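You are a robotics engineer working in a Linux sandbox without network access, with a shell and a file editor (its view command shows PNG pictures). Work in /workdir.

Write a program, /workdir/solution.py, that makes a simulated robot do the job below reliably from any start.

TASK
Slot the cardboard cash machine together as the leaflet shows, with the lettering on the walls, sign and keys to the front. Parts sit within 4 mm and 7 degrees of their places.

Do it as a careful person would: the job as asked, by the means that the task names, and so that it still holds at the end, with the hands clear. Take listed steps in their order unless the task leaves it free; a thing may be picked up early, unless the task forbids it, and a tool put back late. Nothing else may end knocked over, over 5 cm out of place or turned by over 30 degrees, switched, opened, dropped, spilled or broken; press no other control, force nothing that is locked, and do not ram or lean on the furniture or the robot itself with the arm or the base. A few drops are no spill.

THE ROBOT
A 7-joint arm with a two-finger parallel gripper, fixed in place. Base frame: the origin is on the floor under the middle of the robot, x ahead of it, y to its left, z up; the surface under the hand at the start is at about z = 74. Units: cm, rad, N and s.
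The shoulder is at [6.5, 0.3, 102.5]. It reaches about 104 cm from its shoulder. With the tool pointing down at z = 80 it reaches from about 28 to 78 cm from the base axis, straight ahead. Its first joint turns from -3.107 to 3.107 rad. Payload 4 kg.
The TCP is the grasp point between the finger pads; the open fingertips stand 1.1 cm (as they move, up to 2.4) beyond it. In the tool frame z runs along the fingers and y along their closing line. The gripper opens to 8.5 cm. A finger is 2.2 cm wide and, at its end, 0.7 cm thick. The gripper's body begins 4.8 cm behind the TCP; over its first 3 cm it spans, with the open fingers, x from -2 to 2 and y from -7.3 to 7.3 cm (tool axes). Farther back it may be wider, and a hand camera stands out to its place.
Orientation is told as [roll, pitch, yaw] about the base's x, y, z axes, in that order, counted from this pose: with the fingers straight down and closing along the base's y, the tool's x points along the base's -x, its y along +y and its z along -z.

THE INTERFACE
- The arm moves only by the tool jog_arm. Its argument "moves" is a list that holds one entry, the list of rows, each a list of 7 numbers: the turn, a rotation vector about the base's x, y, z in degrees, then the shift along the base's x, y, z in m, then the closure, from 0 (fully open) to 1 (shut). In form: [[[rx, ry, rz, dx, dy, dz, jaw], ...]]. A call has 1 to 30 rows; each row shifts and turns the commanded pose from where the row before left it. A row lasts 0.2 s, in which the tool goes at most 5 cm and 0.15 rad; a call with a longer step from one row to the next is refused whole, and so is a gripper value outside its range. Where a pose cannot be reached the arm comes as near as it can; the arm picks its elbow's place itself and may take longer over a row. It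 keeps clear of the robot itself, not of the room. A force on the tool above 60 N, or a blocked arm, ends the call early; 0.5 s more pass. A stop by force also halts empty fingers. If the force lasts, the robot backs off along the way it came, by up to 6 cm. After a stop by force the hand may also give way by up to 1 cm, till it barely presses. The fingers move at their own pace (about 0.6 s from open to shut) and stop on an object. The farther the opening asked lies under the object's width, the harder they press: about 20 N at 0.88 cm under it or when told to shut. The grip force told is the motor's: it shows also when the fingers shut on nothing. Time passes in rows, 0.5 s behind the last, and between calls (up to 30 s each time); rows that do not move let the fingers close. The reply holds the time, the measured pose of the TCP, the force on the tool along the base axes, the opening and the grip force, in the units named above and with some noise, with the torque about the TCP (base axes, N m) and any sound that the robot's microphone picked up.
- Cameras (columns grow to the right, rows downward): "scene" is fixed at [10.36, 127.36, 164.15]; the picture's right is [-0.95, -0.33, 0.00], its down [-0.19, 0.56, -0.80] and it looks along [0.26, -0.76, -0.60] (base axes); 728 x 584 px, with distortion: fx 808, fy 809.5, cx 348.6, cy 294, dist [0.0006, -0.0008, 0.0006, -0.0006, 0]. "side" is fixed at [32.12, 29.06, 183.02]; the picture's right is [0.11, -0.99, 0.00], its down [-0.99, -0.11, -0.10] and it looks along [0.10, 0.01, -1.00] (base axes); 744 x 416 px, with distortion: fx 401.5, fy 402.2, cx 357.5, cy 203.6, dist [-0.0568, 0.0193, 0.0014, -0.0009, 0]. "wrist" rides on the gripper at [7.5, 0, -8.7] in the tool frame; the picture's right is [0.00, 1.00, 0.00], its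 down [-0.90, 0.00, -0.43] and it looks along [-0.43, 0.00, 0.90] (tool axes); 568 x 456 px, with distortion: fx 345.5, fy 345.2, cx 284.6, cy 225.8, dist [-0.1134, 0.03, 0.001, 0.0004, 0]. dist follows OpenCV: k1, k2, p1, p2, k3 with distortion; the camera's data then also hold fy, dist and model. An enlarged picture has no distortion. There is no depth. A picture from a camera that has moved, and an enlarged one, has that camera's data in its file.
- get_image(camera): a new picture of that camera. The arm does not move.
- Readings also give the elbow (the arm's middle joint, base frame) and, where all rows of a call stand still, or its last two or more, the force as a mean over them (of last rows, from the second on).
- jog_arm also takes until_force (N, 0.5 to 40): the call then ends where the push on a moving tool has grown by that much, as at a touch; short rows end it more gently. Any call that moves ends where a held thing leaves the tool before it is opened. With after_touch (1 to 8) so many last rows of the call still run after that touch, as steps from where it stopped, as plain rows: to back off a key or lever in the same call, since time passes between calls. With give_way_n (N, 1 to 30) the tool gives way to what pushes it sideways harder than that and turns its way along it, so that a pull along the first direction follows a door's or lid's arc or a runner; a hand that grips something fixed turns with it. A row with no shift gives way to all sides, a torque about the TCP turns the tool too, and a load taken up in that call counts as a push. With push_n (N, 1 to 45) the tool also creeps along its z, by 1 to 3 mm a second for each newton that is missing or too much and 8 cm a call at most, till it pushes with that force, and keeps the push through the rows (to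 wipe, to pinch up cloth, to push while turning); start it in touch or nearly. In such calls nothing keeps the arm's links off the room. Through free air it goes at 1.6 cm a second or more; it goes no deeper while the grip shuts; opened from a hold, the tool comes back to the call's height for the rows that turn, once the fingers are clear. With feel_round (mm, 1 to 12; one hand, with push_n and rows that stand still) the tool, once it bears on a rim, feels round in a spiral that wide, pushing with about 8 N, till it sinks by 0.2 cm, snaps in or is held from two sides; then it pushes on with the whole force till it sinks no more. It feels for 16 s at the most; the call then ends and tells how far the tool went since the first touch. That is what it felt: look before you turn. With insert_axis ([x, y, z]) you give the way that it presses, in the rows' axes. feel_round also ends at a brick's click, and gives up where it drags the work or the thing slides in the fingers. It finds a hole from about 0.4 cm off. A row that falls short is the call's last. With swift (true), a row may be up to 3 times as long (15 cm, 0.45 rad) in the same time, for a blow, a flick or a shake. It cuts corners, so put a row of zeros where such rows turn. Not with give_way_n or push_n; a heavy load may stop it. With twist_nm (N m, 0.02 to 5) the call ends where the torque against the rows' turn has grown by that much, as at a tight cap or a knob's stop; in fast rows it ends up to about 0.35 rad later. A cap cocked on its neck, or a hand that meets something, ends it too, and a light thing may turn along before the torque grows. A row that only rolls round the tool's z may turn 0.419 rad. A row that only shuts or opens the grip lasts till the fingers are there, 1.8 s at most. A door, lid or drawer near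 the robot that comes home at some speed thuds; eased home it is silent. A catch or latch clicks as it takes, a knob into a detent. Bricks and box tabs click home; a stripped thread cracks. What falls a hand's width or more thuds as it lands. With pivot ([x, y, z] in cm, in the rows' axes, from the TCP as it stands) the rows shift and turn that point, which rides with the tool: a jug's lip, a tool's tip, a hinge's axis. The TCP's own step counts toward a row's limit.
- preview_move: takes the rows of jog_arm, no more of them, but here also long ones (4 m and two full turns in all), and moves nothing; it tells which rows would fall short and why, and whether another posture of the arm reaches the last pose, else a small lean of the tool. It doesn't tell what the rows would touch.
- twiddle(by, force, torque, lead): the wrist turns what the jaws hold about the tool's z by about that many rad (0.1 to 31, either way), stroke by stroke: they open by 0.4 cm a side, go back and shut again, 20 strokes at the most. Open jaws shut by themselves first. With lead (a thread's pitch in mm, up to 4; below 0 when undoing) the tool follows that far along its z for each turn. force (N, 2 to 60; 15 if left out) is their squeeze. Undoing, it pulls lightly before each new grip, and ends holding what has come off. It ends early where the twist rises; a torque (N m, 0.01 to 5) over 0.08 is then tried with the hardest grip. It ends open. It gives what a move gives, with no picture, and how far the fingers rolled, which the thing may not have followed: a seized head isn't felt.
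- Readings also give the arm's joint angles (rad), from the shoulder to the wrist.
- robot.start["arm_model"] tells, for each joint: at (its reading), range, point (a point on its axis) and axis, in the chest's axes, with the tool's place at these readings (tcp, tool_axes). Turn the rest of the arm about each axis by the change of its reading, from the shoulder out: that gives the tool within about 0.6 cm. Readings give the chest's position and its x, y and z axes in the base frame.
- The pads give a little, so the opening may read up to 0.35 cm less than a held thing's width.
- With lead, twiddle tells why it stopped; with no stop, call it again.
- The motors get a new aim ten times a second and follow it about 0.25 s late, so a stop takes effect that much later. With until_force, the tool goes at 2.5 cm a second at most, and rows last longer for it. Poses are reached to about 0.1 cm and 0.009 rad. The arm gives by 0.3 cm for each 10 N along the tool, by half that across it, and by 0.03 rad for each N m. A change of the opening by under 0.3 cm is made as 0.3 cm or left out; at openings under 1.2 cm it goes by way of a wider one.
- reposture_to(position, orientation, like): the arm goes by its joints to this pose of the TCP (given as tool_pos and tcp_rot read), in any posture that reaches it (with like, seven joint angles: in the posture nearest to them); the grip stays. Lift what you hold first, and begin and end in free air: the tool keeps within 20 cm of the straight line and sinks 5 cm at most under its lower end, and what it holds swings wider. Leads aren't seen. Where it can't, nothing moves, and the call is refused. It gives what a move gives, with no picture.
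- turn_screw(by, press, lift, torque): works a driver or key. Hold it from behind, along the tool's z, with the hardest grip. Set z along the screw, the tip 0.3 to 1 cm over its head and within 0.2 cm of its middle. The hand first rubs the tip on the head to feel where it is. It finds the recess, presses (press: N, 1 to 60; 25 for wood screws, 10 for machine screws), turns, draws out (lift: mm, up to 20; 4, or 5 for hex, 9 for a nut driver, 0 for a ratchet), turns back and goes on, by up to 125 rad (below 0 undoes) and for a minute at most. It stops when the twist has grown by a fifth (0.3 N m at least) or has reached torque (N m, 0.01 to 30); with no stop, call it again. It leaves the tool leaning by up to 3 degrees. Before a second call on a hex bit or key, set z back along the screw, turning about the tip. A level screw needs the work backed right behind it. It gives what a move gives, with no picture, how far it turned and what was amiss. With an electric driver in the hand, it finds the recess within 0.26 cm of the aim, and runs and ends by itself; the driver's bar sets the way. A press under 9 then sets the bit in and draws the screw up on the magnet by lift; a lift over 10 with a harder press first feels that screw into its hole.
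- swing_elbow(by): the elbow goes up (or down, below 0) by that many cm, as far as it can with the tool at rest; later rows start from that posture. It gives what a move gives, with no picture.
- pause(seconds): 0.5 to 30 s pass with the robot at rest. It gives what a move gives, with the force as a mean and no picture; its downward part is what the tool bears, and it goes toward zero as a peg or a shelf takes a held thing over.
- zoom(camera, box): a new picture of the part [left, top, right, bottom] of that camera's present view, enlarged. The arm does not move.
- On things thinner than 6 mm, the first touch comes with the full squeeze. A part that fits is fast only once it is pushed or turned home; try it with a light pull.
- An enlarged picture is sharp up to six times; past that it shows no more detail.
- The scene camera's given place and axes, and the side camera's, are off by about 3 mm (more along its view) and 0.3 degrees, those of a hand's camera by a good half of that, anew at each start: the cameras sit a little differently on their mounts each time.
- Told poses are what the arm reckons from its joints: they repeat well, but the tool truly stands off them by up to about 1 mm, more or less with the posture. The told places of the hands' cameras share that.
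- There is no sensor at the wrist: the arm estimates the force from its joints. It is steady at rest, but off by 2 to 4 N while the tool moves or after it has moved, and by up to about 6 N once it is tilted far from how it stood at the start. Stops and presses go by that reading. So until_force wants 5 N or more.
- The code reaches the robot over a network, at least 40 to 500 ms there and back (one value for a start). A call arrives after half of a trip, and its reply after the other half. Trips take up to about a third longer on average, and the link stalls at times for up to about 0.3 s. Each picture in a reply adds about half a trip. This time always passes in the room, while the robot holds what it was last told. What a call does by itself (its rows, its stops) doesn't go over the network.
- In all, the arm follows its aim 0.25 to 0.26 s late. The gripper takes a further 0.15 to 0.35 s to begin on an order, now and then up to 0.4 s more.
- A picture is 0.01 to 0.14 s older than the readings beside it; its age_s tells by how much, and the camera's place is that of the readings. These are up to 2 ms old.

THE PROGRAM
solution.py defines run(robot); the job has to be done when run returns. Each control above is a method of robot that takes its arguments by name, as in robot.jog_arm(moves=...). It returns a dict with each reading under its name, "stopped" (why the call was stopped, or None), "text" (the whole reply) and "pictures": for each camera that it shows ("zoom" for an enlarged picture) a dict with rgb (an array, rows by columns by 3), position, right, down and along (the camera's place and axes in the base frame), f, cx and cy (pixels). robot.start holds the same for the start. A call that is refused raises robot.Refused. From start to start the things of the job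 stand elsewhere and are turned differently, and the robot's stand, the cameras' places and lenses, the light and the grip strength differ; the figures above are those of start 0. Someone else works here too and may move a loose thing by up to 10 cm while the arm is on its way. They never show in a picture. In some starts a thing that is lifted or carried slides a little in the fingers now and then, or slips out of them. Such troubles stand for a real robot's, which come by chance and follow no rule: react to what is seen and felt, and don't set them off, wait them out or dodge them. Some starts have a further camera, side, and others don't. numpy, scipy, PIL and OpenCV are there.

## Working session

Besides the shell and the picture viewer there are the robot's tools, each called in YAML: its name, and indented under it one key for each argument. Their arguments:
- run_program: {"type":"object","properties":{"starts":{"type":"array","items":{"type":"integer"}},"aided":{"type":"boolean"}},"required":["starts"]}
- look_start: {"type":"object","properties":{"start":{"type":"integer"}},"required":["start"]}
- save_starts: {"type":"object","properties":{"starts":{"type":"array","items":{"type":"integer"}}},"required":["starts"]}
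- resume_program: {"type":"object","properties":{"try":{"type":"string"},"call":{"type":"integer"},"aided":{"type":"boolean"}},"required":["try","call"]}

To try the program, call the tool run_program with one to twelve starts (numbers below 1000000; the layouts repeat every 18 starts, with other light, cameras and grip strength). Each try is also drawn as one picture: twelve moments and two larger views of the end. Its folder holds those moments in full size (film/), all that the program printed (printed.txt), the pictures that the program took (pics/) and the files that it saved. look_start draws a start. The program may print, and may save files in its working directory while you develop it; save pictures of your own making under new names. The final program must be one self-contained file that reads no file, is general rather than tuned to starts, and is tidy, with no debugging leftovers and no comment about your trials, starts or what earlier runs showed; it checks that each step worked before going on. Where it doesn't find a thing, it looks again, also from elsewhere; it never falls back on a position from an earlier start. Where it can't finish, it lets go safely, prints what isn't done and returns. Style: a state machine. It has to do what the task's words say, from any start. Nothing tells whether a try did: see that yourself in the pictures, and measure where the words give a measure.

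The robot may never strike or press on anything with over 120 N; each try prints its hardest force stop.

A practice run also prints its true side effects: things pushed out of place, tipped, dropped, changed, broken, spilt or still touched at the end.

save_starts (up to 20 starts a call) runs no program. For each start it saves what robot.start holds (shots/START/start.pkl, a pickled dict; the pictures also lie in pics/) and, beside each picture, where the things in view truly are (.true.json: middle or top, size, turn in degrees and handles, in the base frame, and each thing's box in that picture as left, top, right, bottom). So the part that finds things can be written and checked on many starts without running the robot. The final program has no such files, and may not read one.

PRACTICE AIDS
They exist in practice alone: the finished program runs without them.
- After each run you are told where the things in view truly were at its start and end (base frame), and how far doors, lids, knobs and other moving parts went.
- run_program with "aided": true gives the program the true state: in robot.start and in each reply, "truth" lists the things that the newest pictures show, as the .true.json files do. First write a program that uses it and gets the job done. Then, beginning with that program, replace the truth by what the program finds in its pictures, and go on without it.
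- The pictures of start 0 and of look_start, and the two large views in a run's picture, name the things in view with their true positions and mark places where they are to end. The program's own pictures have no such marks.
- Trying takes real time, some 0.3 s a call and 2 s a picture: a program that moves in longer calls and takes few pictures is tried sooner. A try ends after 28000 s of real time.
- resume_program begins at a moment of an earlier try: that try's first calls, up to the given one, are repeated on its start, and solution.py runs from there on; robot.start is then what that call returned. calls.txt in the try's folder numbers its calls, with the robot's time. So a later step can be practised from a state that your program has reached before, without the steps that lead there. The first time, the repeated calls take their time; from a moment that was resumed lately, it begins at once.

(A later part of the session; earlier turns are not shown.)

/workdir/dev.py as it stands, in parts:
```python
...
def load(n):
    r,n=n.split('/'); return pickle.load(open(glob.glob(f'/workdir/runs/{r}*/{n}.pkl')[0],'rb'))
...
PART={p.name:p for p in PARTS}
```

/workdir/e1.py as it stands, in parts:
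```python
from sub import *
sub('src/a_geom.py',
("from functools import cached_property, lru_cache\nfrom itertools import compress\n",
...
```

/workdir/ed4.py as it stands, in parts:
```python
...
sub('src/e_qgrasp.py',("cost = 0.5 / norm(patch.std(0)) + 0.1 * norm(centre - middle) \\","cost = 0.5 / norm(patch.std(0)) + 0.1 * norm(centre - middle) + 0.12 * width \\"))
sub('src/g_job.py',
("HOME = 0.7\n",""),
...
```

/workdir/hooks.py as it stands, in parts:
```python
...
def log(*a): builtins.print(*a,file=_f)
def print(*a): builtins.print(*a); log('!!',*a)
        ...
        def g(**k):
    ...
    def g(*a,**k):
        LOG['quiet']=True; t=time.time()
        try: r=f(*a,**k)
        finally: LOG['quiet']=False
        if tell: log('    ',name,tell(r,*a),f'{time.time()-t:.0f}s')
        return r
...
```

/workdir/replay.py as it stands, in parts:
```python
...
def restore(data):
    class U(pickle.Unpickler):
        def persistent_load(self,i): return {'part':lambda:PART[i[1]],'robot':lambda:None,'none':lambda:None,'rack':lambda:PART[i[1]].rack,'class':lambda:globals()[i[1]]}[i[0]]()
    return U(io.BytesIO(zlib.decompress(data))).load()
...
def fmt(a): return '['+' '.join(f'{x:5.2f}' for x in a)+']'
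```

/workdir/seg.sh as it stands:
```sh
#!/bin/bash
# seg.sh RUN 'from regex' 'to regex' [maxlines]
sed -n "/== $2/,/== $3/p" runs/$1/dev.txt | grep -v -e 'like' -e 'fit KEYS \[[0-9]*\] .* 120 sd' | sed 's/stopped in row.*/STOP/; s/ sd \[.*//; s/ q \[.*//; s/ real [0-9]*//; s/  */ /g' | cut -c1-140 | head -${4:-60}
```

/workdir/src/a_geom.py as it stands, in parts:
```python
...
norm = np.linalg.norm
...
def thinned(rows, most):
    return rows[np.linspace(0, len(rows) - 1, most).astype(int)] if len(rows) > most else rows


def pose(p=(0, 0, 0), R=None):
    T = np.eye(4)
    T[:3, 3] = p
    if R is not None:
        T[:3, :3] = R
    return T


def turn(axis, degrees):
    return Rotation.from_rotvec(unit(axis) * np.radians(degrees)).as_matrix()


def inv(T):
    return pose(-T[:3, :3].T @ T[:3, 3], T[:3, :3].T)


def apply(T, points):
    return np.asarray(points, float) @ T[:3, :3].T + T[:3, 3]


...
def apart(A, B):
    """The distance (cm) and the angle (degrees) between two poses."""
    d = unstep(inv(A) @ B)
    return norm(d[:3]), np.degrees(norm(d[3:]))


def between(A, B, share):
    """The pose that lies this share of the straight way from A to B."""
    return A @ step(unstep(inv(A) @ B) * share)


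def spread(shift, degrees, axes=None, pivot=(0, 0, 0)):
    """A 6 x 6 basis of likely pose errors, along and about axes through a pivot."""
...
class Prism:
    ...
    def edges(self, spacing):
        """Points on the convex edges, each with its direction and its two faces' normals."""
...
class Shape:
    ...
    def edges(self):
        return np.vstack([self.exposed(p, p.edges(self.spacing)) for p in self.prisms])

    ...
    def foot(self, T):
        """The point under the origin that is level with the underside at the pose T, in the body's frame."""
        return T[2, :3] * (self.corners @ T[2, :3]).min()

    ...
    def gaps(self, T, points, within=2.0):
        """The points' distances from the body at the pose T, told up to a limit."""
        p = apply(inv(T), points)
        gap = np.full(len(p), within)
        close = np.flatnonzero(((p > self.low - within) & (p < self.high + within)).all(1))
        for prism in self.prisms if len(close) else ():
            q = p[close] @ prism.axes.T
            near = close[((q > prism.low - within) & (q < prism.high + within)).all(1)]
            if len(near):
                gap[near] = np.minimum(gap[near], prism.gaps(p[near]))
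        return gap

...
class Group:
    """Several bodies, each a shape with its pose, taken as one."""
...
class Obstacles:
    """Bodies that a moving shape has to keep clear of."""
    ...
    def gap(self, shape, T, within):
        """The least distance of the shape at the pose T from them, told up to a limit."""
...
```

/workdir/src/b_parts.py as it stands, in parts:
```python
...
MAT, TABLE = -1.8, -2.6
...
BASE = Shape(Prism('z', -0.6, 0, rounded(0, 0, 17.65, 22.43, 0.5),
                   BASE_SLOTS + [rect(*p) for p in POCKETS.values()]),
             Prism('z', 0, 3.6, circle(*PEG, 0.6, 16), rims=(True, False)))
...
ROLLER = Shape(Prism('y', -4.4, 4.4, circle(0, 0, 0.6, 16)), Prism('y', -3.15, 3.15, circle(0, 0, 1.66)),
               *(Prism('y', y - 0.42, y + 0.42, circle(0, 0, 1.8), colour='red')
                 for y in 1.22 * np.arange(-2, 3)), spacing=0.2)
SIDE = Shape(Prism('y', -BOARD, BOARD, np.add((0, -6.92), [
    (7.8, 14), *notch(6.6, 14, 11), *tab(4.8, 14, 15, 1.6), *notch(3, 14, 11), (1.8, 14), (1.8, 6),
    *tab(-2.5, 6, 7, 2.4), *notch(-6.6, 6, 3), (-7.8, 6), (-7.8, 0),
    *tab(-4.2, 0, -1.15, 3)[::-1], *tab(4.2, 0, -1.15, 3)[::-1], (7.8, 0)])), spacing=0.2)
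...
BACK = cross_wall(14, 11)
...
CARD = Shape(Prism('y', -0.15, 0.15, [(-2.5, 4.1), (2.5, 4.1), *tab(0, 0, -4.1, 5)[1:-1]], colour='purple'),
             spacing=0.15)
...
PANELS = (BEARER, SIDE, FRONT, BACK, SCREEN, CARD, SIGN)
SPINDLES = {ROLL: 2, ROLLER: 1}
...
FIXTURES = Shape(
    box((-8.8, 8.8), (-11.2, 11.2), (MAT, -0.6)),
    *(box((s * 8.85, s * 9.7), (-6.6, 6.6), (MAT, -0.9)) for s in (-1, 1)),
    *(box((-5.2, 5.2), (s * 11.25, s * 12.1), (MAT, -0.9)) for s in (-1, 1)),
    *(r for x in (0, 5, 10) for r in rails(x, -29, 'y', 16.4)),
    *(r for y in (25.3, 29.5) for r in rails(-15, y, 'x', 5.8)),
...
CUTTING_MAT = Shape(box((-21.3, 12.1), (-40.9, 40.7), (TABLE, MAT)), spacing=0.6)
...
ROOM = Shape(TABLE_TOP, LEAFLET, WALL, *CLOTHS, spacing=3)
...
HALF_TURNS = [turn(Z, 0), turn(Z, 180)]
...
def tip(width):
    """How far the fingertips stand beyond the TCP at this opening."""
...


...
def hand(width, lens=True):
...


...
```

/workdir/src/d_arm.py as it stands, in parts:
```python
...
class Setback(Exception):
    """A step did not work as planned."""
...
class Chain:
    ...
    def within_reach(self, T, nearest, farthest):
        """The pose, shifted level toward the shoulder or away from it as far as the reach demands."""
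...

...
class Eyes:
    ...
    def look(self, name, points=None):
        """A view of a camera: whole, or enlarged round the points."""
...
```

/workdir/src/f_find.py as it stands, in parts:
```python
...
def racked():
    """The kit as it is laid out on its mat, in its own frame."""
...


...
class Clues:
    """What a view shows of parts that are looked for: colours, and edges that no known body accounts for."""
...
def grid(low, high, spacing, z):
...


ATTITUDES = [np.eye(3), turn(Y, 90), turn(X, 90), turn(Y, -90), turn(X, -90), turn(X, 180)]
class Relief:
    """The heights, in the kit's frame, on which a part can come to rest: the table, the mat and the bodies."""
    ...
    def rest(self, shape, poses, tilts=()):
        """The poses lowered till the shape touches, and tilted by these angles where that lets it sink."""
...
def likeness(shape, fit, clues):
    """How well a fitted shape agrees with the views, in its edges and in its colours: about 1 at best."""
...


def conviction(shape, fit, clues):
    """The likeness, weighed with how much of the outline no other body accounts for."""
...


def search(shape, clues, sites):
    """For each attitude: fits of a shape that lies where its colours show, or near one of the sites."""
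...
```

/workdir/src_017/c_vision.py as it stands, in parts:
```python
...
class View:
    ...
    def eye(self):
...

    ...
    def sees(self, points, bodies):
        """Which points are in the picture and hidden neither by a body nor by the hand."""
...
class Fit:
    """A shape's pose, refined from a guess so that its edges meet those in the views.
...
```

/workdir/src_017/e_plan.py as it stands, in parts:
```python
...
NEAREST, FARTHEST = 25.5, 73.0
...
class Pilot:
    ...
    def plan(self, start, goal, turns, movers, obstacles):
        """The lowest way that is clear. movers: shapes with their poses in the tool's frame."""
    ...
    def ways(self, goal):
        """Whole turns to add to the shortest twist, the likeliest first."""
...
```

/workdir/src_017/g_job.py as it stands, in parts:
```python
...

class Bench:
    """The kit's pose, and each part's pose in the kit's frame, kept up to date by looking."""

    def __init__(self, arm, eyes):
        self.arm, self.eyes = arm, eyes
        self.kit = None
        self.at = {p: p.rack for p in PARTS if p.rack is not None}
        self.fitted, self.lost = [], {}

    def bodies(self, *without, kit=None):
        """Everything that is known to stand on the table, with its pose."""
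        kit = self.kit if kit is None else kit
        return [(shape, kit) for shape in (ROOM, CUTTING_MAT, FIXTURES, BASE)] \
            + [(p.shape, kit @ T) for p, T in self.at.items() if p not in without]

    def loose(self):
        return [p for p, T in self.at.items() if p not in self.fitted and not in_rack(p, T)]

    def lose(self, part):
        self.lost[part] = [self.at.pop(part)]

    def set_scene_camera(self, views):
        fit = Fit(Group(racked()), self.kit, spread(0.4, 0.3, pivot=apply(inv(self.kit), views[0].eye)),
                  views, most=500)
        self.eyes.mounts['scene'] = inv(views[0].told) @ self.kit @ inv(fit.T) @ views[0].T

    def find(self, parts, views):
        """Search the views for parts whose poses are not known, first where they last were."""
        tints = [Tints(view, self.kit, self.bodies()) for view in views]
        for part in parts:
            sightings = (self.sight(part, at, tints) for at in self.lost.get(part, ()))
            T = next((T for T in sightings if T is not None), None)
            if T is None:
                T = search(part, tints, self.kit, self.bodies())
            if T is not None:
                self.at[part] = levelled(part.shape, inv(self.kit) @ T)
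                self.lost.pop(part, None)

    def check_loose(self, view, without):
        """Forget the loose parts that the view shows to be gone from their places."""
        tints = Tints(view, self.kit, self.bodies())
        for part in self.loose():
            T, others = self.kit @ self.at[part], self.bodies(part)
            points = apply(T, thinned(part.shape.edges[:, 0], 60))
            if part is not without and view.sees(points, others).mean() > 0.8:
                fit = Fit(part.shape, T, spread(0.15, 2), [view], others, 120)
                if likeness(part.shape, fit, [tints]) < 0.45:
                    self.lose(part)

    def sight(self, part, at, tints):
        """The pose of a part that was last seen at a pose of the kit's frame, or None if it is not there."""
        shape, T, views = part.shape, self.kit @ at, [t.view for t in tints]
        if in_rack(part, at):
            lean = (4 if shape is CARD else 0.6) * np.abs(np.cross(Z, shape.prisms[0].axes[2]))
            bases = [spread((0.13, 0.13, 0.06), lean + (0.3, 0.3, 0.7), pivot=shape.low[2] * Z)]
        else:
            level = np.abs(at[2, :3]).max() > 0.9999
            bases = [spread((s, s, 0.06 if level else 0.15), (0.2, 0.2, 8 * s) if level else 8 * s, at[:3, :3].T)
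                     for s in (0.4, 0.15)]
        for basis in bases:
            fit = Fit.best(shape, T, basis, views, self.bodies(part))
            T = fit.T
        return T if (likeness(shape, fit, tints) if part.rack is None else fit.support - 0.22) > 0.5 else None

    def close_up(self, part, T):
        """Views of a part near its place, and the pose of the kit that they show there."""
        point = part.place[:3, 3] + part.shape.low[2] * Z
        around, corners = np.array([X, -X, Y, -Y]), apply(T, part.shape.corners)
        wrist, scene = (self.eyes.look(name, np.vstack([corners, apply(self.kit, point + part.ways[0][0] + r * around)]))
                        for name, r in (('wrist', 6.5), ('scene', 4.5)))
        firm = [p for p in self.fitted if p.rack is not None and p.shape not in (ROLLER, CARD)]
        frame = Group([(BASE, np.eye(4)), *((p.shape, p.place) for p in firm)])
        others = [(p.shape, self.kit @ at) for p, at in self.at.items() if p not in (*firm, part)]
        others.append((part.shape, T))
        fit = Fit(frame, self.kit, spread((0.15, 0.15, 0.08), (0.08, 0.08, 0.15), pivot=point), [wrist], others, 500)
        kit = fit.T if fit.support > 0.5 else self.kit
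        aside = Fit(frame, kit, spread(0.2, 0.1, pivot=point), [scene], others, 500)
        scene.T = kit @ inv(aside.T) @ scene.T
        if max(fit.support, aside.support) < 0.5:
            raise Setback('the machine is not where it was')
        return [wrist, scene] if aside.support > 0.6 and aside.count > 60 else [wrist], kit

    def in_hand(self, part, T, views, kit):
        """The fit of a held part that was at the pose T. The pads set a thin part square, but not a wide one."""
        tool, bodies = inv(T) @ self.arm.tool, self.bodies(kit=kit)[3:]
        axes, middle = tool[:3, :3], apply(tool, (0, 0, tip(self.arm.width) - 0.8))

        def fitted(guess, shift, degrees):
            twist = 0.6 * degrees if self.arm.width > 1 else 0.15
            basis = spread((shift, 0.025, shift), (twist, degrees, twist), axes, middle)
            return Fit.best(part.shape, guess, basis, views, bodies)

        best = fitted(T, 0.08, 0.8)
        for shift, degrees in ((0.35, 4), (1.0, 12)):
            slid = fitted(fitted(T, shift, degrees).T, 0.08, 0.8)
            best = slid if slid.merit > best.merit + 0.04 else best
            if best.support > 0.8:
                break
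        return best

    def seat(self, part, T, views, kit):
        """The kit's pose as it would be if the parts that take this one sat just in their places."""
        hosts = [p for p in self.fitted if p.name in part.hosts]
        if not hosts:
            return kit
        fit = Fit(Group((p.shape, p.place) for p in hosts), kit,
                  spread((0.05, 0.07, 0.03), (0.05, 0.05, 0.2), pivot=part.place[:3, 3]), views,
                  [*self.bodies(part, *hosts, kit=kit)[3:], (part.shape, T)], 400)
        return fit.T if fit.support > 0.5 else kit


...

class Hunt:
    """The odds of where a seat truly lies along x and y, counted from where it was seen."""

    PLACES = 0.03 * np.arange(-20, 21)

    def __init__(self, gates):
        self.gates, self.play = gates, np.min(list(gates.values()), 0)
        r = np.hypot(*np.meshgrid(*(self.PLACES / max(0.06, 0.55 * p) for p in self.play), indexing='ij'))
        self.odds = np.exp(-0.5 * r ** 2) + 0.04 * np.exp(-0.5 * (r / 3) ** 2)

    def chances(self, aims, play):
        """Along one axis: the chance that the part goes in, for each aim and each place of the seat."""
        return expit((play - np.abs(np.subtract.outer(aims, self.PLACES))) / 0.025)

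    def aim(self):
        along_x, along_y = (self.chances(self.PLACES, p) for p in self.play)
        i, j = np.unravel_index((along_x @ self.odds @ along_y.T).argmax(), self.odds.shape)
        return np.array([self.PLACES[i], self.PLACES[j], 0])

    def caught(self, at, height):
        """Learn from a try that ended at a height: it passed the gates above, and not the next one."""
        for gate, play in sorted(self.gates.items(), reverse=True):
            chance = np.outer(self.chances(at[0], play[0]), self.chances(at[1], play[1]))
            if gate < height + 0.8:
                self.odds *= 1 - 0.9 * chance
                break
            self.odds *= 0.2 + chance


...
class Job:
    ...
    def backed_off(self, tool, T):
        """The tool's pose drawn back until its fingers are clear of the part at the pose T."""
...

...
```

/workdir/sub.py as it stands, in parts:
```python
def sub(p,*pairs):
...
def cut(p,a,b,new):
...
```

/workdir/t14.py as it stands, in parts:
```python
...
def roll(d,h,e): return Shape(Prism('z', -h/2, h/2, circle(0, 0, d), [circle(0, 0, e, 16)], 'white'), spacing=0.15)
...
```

View /workdir/v/o.png

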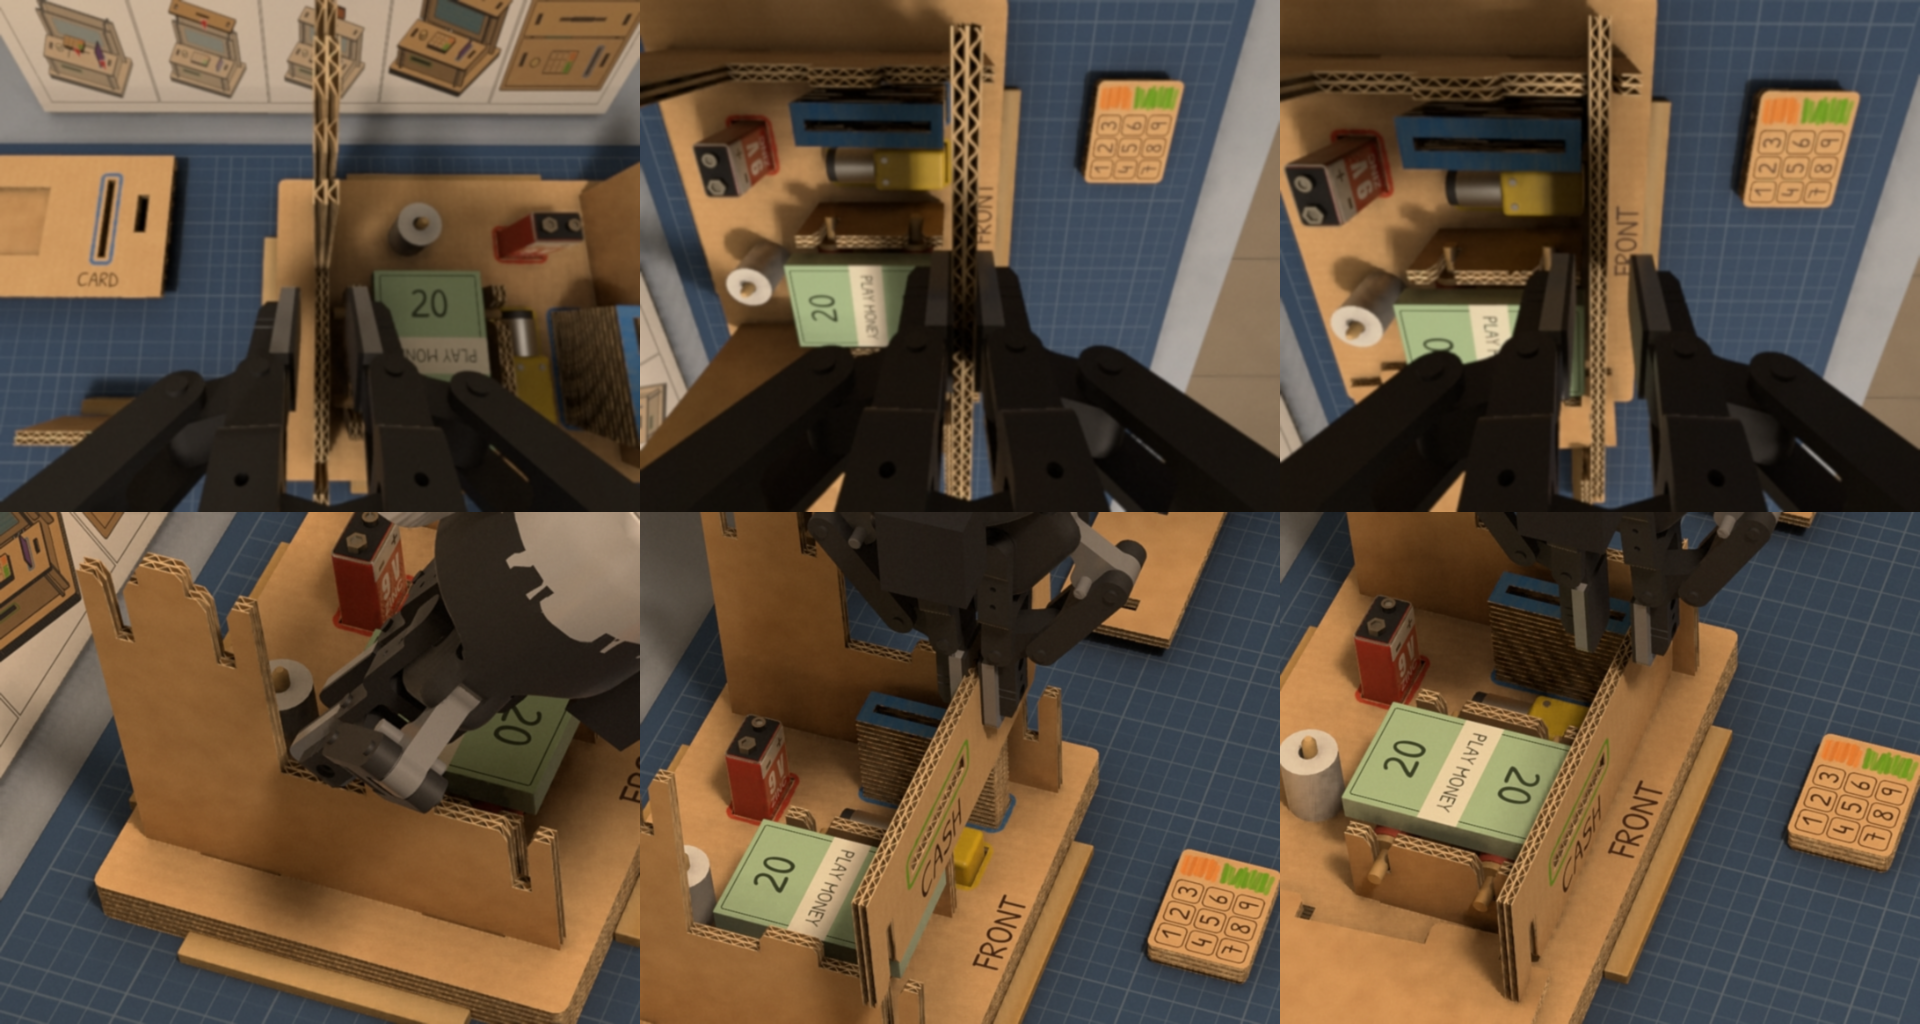

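```bash
cd /workdir && cat > t35.py <<'E'
from replay import *
for run in sorted(glob.glob('runs/01[67]*')):
    L=pickle.load(open(run+'/log.pkl','rb'))
    for lab,wall in (('left side wall:approach','right side wall'),('front wall:approach','left side wall')):
        S=[s for s in L['states'] if s[1]==lab]
        if not S: continue
        j=restore(S[0][2]); b=j.bench; g=j.grasp
        here,tool=b.kit@b.at[j.part],g.taken@g.tool
        goal=j.arm.chain.within_reach(j.backed_off(tool,here),NEAREST-.5,FARTHEST+.2)
        mov=[(hand(round(g.opening,1)),np.eye(4))]
        way=[j.arm.tool]+j.pilot.plan(j.arm.tool,goal,j.pilot.ways(goal)[0],mov,Obstacles(b.bodies()))
        o=Obstacles([(SIDE,b.kit@b.at[PART[wall]])])
        gaps=[min(o.gap(mov[0][0],between(A,B,s),3) for s in (0,.25,.5,.75)) for A,B in zip(way,way[1:])]
        T=inv(b.kit)@j.arm.tool
        print(run[5:],wall[:5],'tcp',fmt(T[:3,3]),'z',fmt(T[:3,2]),'w %.1f>%.1f'%(j.arm.width,g.opening),fmt(gaps[:9]))
E
OMP_NUM_THREADS=1 python t35.py 2>&1 | cut -c1-200; ./seg.sh 017_start34 'left side wall:insert' 'left side wall:verify' 20 | cut -c1-170
```

```text
016_start1 right tcp [-0.98 -8.45 13.24] z [ 0.35 -0.01 -0.94] w 1.7>1.6 [ 1.00  1.00  1.00  2.00  3.00  3.00  3.00  3.00  3.00]
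016_start1 left  tcp [-6.01  8.62 10.34] z [ 0.61  0.00 -0.79] w 1.7>1.6 [ 1.00  3.00  3.00  3.00  3.00  3.00  3.00  3.00  3.00]
016_start14 right tcp [-1.00 -8.45 11.56] z [ 0.38  0.01 -0.92] w 1.7>1.6 [ 0.00  0.00  1.00  1.00  3.00  3.00  3.00  3.00  3.00]
016_start14 left  tcp [-1.24  8.53 11.68] z [ 0.38 -0.00 -0.92] w 1.7>1.6 [ 1.00  1.00  2.00  2.00  2.00  3.00  3.00  3.00  3.00]
016_start20 right tcp [-0.69 -8.55 12.96] z [ 0.26 -0.00 -0.97] w 1.7>1.6 [ 0.00  0.00  3.00  3.00  3.00  3.00  3.00  3.00  3.00]
016_start20 left  tcp [-4.05  8.56 11.34] z [ 0.26 -0.00 -0.97] w 1.7>1.6 [ 1.00  3.00  3.00  3.00  3.00  3.00  3.00  3.00  3.00]
016_start22 right tcp [-1.88 -8.51 10.96] z [ 0.61 -0.00 -0.79] w 1.7>2.8 [ 1.00  1.00  2.00  3.00  3.00  3.00  3.00  3.00  3.00]
016_start22 left  tcp [-6.78  8.47  9.55] z [ 0.71 -0.00 -0.71] w 1.7>1.6 [ 1.00  3.00  3.00  2.00  2.00  3.00  3.00  3.00  3.00]
017_start23 right tcp [-1.61 -8.58 11.44] z [ 0.51 -0.00 -0.86] w 1.7>1.6 [ 1.00  1.00  2.00  2.00  2.00  3.00  3.00  3.00  3.00]
017_start23 left  tcp [-5.88  8.42 10.42] z [ 0.61 -0.00 -0.80] w 1.7>1.6 [ 1.00  3.00  3.00  3.00  3.00  3.00  3.00  3.00  3.00]
017_start24 right tcp [-1.55 -8.59 11.44] z [ 0.50  0.01 -0.87] w 1.7>1.6 [ 1.00  1.00  2.00  2.00  2.00  3.00  3.00  3.00  3.00]
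017_start24 left  tcp [-6.72  8.54  9.79] z [ 0.71 -0.00 -0.71] w 1.7>1.6 [ 1.00  3.00  3.00  3.00  3.00  3.00  3.00  3.00  3.00]
017_start25 right tcp [-0.60 -8.62 13.06] z [ 0.26  0.00 -0.97] w 1.7>1.6 [ 0.00  0.00  3.00  3.00  3.00  3.00  3.00  3.00  3.00]
017_start25 left  tcp [-4.05  8.51 10.97] z [ 0.26  0.00 -0.97] w 1.7>1.6 [ 1.00  3.00  3.00  3.00  3.00  3.00  3.00  3.00  3.00]
017_start27 right tcp [-1.38 -8.31 11.36] z [ 0.51 -0.00 -0.86] w 1.7>1.6 [ 1.00  1.00  2.00  2.00  2.00  3.00  3.00  3.00  3.00]
017_start27 left  tcp [-6.08  8.68 10.42] z [ 0.60 -0.00 -0.80] w 1.7>1.6 [ 1.00  3.00  3.00  3.00  3.00  3.00  3.00  3.00  3.00]
017_start28 right tcp [-2.16 -8.46 10.63] z [ 0.62  0.00 -0.78] w 1.7>1.6 [ 1.00  1.00  1.00  2.00  3.00  3.00  3.00  3.00  3.00]
017_start28 left  tcp [-6.55  8.43 10.06] z [ 0.70  0.00 -0.71] w 1.7>1.6 [ 1.00  3.00  3.00  3.00  3.00  3.00  3.00  3.00  3.00]
017_start29 right tcp [-1.96 -8.50 10.17] z [ 0.71  0.00 -0.71] w 1.7>2.8 [ 1.00  1.00  1.00  1.00  3.00  3.00  3.00  3.00  3.00]
017_start29 left  tcp [-7.96  8.49  9.68] z [ 0.79  0.00 -0.61] w 1.7>1.6 [ 1.00  3.00  3.00  3.00  3.00  3.00  3.00  3.00  3.00]
017_start34 right tcp [-1.08 -8.42 12.19] z [ 0.39  0.00 -0.92] w 1.3>1.6 [ 1.00  1.00  2.00  2.00  3.00  3.00  3.00  3.00  3.00]
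017_start34 left  tcp [-1.51  8.41 10.26] z [ 0.62  0.00 -0.78] w 1.7>1.6 [ 1.00  1.00  3.00  2.00  3.00  3.00  3.00  3.00  3.00]
== left side wall:insert call 243
 244 jog 2 t 330.8 off [-0.17 -0.04 1.56] rot [-0.12 0.35 0.12] F [-0.5, 0.2, -0.1] w 0.59 21.6 4s 
 245 jog 2 t 331.8 off [0.03 0.03 1.66] rot [-0.12 0.35 0.12] F [-0.6, 0.5, -0.5] w 0.59 21.5 2s 
 246 jog 14 un=6 t 334.1 off [-0.02 -0.01 0.88] rot [-0.12 0.23 0.12] F [-0.7, -0.2, 0.9] w 0.59 21.2 6s STOP
 247 jog 13 un=6 t 336.4 off [0.04 0.00 0.92] rot [-0.17 0.35 0.02] F [-1.0, -1.0, 0.9] w 0.59 21.6 8s STOP
 248 jog 13 un=6 t 338.8 off [-0.04 0.17 1.08] rot [-0.17 0.35 0.02] F [-1.7, -2.1, -0.4] w 0.59 21.4 7s STOP
 249 jog 2 t 339.8 off [-0.03 0.12 1.92] rot [-0.12 0.35 0.00] F [-1.6, 0.3, -2.3] w 0.59 21.7 3s 
== left side wall:align call 249
 fit group [250] [ 0.11 0.08 0.06 -0.14 -0.04 -0.08] 0.94/0.55 294
 fit group [251] [-0.11 -0.05 -0.13 0.03 0.00 0.09] 0.98/0.67 179
 fit SIDE [250, 251] [ 0.07 0.02 -0.03 -0.05 0.47 -0.10] 0.92/0.56 378
 fit SIDE [250, 251] [ 0.08 0.01 -0.12 -0.05 0.46 -0.10] 0.93/0.56 375
 fit SIDE [250, 251] [-0.01 0.00 0.01 -0.01 0.00 -0.02] 0.94/0.56 377
== left side wall:insert call 251
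 252 jog 2 t 342.3 off [-0.11 -0.12 1.65] rot [0.07 0.08 0.10] F [-0.6, -0.7, 0.4] w 0.59 21.4 5s 
 253 jog 13 un=6 t 344.7 off [-0.01 -0.01 0.91] rot [0.16 0.08 0.17] F [-1.5, 0.4, 0.8] w 0.59 21.2 7s STOP
 254 jog 13 un=6 t 347.9 off [-0.03 -0.12 -0.07] rot [0.16 0.08 0.05] F [-3.0, -0.6, 3.7] w 0.59 20.5 12s 
== left side wall:release call 254
 255 jog 1 t 349.6 off [-0.03 -0.12 -0.07] rot [0.16 0.08 0.05] F [-1.1, -0.2, -0.5] w 1.68 0.1 6s 
 256 jog 4 t 351.0 [63.42, 32.51, 86.82] F [-1.7, 0.9, -2.3] w 1.68 0.1 1s 
```

```bash
cd /workdir && cat > e2.py <<'E'
from sub import *
sub('src/a_geom.py',("gap = np.full(len(p), within)","gap = np.full(len(p), within, float)"))
cut('src/g_job.py','class Bench:','class Hunt:','''class Bench:
    """The kit's pose, and each part's pose in the kit's frame, kept up to date by looking.

    leads: poses near which a missing part may be. doubted: poses that a closer look did not bear out.
    """

    def __init__(self, arm, eyes):
        self.arm, self.eyes = arm, eyes
        self.kit = None
        self.at = {p: p.rack for p in PARTS if p.rack is not None}
        self.fitted, self.leads, self.doubted = set(), defaultdict(list), defaultdict(list)

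    def bodies(self, *without, kit=None):
        """Everything that is known to stand on the table, with its pose."""
        kit = self.kit if kit is None else kit
        return [(shape, kit) for shape in (ROOM, CUTTING_MAT, FIXTURES, BASE)] \\
            + [(p.shape, kit @ T) for p, T in self.at.items() if p not in without]

    def missing(self):
        return [p for p in PARTS if p not in self.at]

    def loose(self):
        return [p for p, T in self.at.items() if p not in self.fitted and not in_rack(p, T)]

    def lose(self, part):
        self.fitted.discard(part)
        self.leads[part].append(self.at[part])
        self.doubted[part].append(self.at.pop(part))

    def take(self, part):
        del self.at[part]
        self.leads[part], self.doubted[part] = [], []

    def sites(self, part):
        """The points round which a missing part is likely to lie."""
        points = [np.minimum(T[:3, 3], (np.inf, np.inf, 6)) for T in self.leads[part]]
        return points[:1] + [p for p in points[-1:] if norm((p - points[0])[:2]) > 6]

    def set_scene_camera(self, views):
        fit = Fit(Group(racked()), self.kit, spread(0.4, 0.3, pivot=apply(inv(self.kit), views[0].eye)),
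                  views, most=500)
        self.eyes.mounts['scene'] = inv(views[0].told) @ self.kit @ inv(fit.T) @ views[0].T

    def find(self, part, views, least):
        """Search the views for a missing part, and take the best pose if it has the least conviction asked."""
        clues = [Clues(view, self.kit, self.bodies()) for view in views]

        def worth(fit):
            doubts = sum(all(np.less(apart(self.kit @ T, fit.T), (1, 20))) for T in self.doubted[part])
            return conviction(part.shape, fit, clues) - 0.06 * doubts

        found = [(worth(fit), fit.T) for fit in (self.sight(part, at, views) for at in self.leads[part][-3:])]
        if not any(w > SURE + 0.05 for w, _ in found):
            for fits in search(part.shape, clues, self.sites(part)):
                found += [(worth(fit), fit.T) for fit in fits]
                if not self.leads[part] and any(w > SURE + 0.05 for w, _ in found):
                    break
        best, T = max(found, key=lambda f: f[0], default=(0, None))
        if best > least:
            self.at[part] = levelled(part.shape, inv(self.kit) @ T, Relief(self.kit, self.bodies()))

    def sight(self, part, at, views):
        """The fit of a part that was last seen at a pose of the kit's frame."""
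        shape, up = part.shape, at[2, :3]
        hinge = np.abs(np.cross(up, shape.prisms[0].axes[2]))
        if in_rack(part, at) or (shape in PANELS and hinge.max() > 0.98):
            wide, narrow = (spread((s, s, s) - 0.5 * s * np.abs(up), lean * hinge + 0.3 + 0.4 * np.abs(up),
                                   pivot=shape.foot(at)) for s, lean in ((0.25, 5), (0.13, 4 if shape is CARD else 0.6)))
        else:
            level = np.abs(up).max() > 0.9999
            wide, narrow = (spread((s, s, 0.06 if level else 0.15), (0.2, 0.2, 8 * s) if level else 8 * s, at[:3, :3].T)
                            for s in (0.4, 0.15))

        def fitted(guess, basis):
            return Fit.best(shape, guess, basis, views, self.bodies(part))

        near = fitted(self.kit @ at, narrow)
        if in_rack(part, at) and near.support > 0.9:
            return near
        moved = fitted(fitted(self.kit @ at, wide).T, narrow)
        return moved if moved.merit > near.merit + 0.02 * in_rack(part, at) else near

    def confirm(self, part, view):
        """The pose in which a close view shows a part, or None if it is not there."""
        fit = self.sight(part, self.at[part], [view])
        if part.rack is not None:
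            return fit.T if fit.support > 0.72 else None
        return fit.T if likeness(part.shape, fit, [Clues(view, self.kit, self.bodies(part))]) > 0.5 else None

    def check_loose(self, view, without):
        """Forget the loose parts that the view shows to be gone from their places."""
        clues = Clues(view, self.kit, self.bodies())
        for part in self.loose():
            T, others = self.kit @ self.at[part], self.bodies(part)
            points = apply(T, thinned(part.shape.edges[:, 0], 60))
            if part is not without and view.sees(points, others).mean() > 0.8:
                fit = Fit(part.shape, T, spread(0.15, 2), [view], others, 120)
                if likeness(part.shape, fit, [clues]) < 0.45:
                    self.lose(part)

    def review(self, views):
        """The fitted parts that the views show to be out of place; they no longer count as fitted."""
        amiss = []
        for part in (p for p in PARTS if p in self.fitted):
            fit = Fit.best(part.shape, self.kit @ self.at[part], spread(0.15, 1.5), views, self.bodies(part)[3:])
            if fit.count > 100 and (fit.support < 0.55 or misplaced(part, inv(self.kit) @ fit.T) > 1.3):
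                amiss.append(part)
                self.at[part] = inv(self.kit) @ fit.T
        for part in amiss:
            self.lose(part)
        return amiss

    def swaying(self):
        """The side walls, as long as they are free to lean."""
        braced = any(p.shape is BACK for p in self.fitted)
        return [p for p in PARTS if p.shape is SIDE and p in self.fitted and not braced]

    def close_up(self, part, T, stage=None):
        """Views of a part near its place, or near a stage, and the pose of the kit that they show there."""
        at = part.place if stage is None else stage
        point, entry = apply(at, part.shape.foot(at)), part.ways[0][0] if stage is None else Z
        around, corners = np.array([X, -X, Y, -Y]), apply(T, part.shape.corners)
        wrist, scene = (self.eyes.look(name, np.vstack([corners, apply(self.kit, point + entry + r * around)]))
                        for name, r in (('wrist', 6.5), ('scene', 4.5)))
        firm = [p for p in PARTS if p in self.fitted and p not in self.swaying()
                and p.rack is not None and p.shape not in (ROLLER, CARD)]
        frame = Group([(BASE if stage is None else FIXTURES, np.eye(4)), *((p.shape, p.place) for p in firm)])
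        others = [(p.shape, self.kit @ at) for p, at in self.at.items() if p not in (*firm, part)]
        others.append((part.shape, T))
        fit = Fit(frame, self.kit, spread((0.15, 0.15, 0.08), (0.08, 0.08, 0.15), pivot=point), [wrist], others, 500)
        kit = fit.T if fit.support > 0.5 else self.kit
        aside = Fit(frame, kit, spread(0.2, 0.1, pivot=point), [scene], others, 500)
        scene.T = kit @ inv(aside.T) @ scene.T
        if max(fit.support, aside.support) < 0.5 and stage is None:
            raise Setback('the machine is not where it was')
        return [wrist, scene] if aside.support > 0.6 and aside.count > 60 else [wrist], kit

    def in_hand(self, part, T, views, kit):
        """The fit of a held part that was at the pose T. The pads set a thin part square, but not a wide one."""
        tool, bodies = inv(T) @ self.arm.tool, self.bodies(kit=kit)[3:]
        axes, middle = tool[:3, :3], apply(tool, (0, 0, tip(self.arm.width) - 0.8))

        def fitted(guess, shift, degrees):
            twist = 0.6 * degrees if self.arm.width > 1 else 0.15
            basis = spread((shift, 0.025, shift), (twist, degrees, twist), axes, middle)
            return Fit.best(part.shape, guess, basis, views, bodies)

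        best = fitted(T, 0.08, 0.8)
        for shift, degrees in ((0.35, 4), (1.0, 12)):
            slid = fitted(fitted(T, shift, degrees).T, 0.08, 0.8)
            best = slid if slid.merit > best.merit + 0.04 else best
            if best.support > 0.8:
                break
        return best

    def seat(self, part, T, views, kit):
        """The kit's pose as it would be if the parts that take this one sat just in their places."""
        hosts = [p for p in PARTS if p.name in part.hosts]
        if not hosts:
            return kit
        fit = Fit(Group((p.shape, p.place) for p in hosts), kit,
                  spread((0.05, 0.07, 0.03), (0.05, 0.05, 0.2), pivot=part.place[:3, 3]), views,
                  [*self.bodies(part, *hosts, kit=kit)[3:], (part.shape, T)], 400)
        return fit.T if fit.support > 0.5 else kit

    def sway(self, part, T, views, kit):
        """How far off their places the side walls stand, at the height at which a cross wall meets them."""
        walls, basis = self.swaying(), spread((0.05, 0.03, 0.03), (2, 0.1, 0.2), pivot=-7.2 * Z)
        for wall in walls:
            fit = Fit.best(SIDE, kit @ wall.place, basis, views, [*self.bodies(wall, kit=kit)[3:], (part.shape, T)])
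            if fit.count > 40 and fit.support < 0.5:
                self.lose(wall)
                raise Setback(f'the {wall.name} is not where it was')
            self.at[wall] = inv(kit) @ fit.T
        leans = np.degrees([self.at[wall][1, 2] for wall in walls])
        if np.ptp(leans) > 3:
            self.fitted.remove(walls[np.abs(leans).argmax()])
            raise Setback('a side wall leans')
        meetings = [np.array([part.place[0, 3], wall.place[1, 3], max(part.gates)]) for wall in walls]
        return np.mean([apply(self.at[w] @ inv(w.place), p) - p for w, p in zip(walls, meetings)], 0)

    def stages(self, part):
        """Sets of poses in which a part can be set down to be taken anew, the most upright first, with their gates."""
        shape, bodies = part.shape, self.bodies(part)[2:]
        obstacles, points = Obstacles(bodies), grid(CUTTING_MAT.low + 4, CUTTING_MAT.high - 4, 1.0, MAT + 1)

        def standing(point, turns):
            poses = (self.kit @ pose((*point[:2], MAT - (shape.corners @ R[2]).min()), R) for R in turns)
            return [T for T in poses if obstacles.gap(shape, T, 0.1) > 0.02]

        if shape in PANELS:
            normal = shape.prisms[0].axes[2]
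            for angles in ((0,), (90, -90)):
                turns = [H @ turn(normal, angle) for H in HALF_TURNS for angle in angles]
                yield standing(part.rack[:3, 3], turns), {0.9: np.where(normal[:2], 0.08, 0.3)}
        spot = points[obstacles.gaps(apply(self.kit, points), 14).argmax()]
        for R in ATTITUDES:
            size = np.abs(R @ (shape.high - shape.low))
            if size[2] < 4 * size[:2].min():
                yield standing(spot, [turn(Z, heading) @ R for heading in range(0, 360, 45)]), OPEN_GROUND


SURE = 0.87
OPEN_GROUND = {1.2: (1, 1)}


def in_rack(part, T):
    return part.rack is not None and all(np.less(apart(part.rack, T), (1.5, 12)))


def levelled(shape, T, relief):
    """The pose made exact, if the shape lies nearly flat on what is under it. A spindle's own turn is free."""
    if shape in SPINDLES:
        axis = np.eye(3)[SPINDLES[shape]]
        across = np.roll(axis, 1)
        T = T @ pose(R=turn(axis, np.degrees(np.arctan2(T[2, :3] @ np.cross(axis, across), T[2, :3] @ across))))
    k = np.abs(T[2, :3]).argmax()
    up = T[:3, k] * np.sign(T[2, k])
    flat = pose(T[:3, 3], Rotation.align_vectors([Z], [up])[0].as_matrix() @ T[:3, :3])
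    flat = relief.rest(shape, flat[None])[0]
    tilt = np.degrees(np.arccos(min(up[2], 1)))
    return flat if tilt < min(7, 40 / norm(shape.high - shape.low)) and abs(flat[2, 3] - T[2, 3]) < 0.3 else T


def misplaced(part, T):
    """How far a pose in the kit's frame is from the part's place, as a share of what is allowed."""
    shift = norm(np.maximum((T - part.place)[:3, 3], (-np.inf, -np.inf, 0)))
    axis = SPINDLES.get(part.shape)
    angle = min(apart(part.place @ twin, T)[1] for twin in part.twins) if axis is None \\
        else np.degrees(np.arccos(min(1, abs(T[axis, axis]))))
    return max(shift / 0.4, angle / 7)


''')
E
python e2.py
```

```text
(no output)
```

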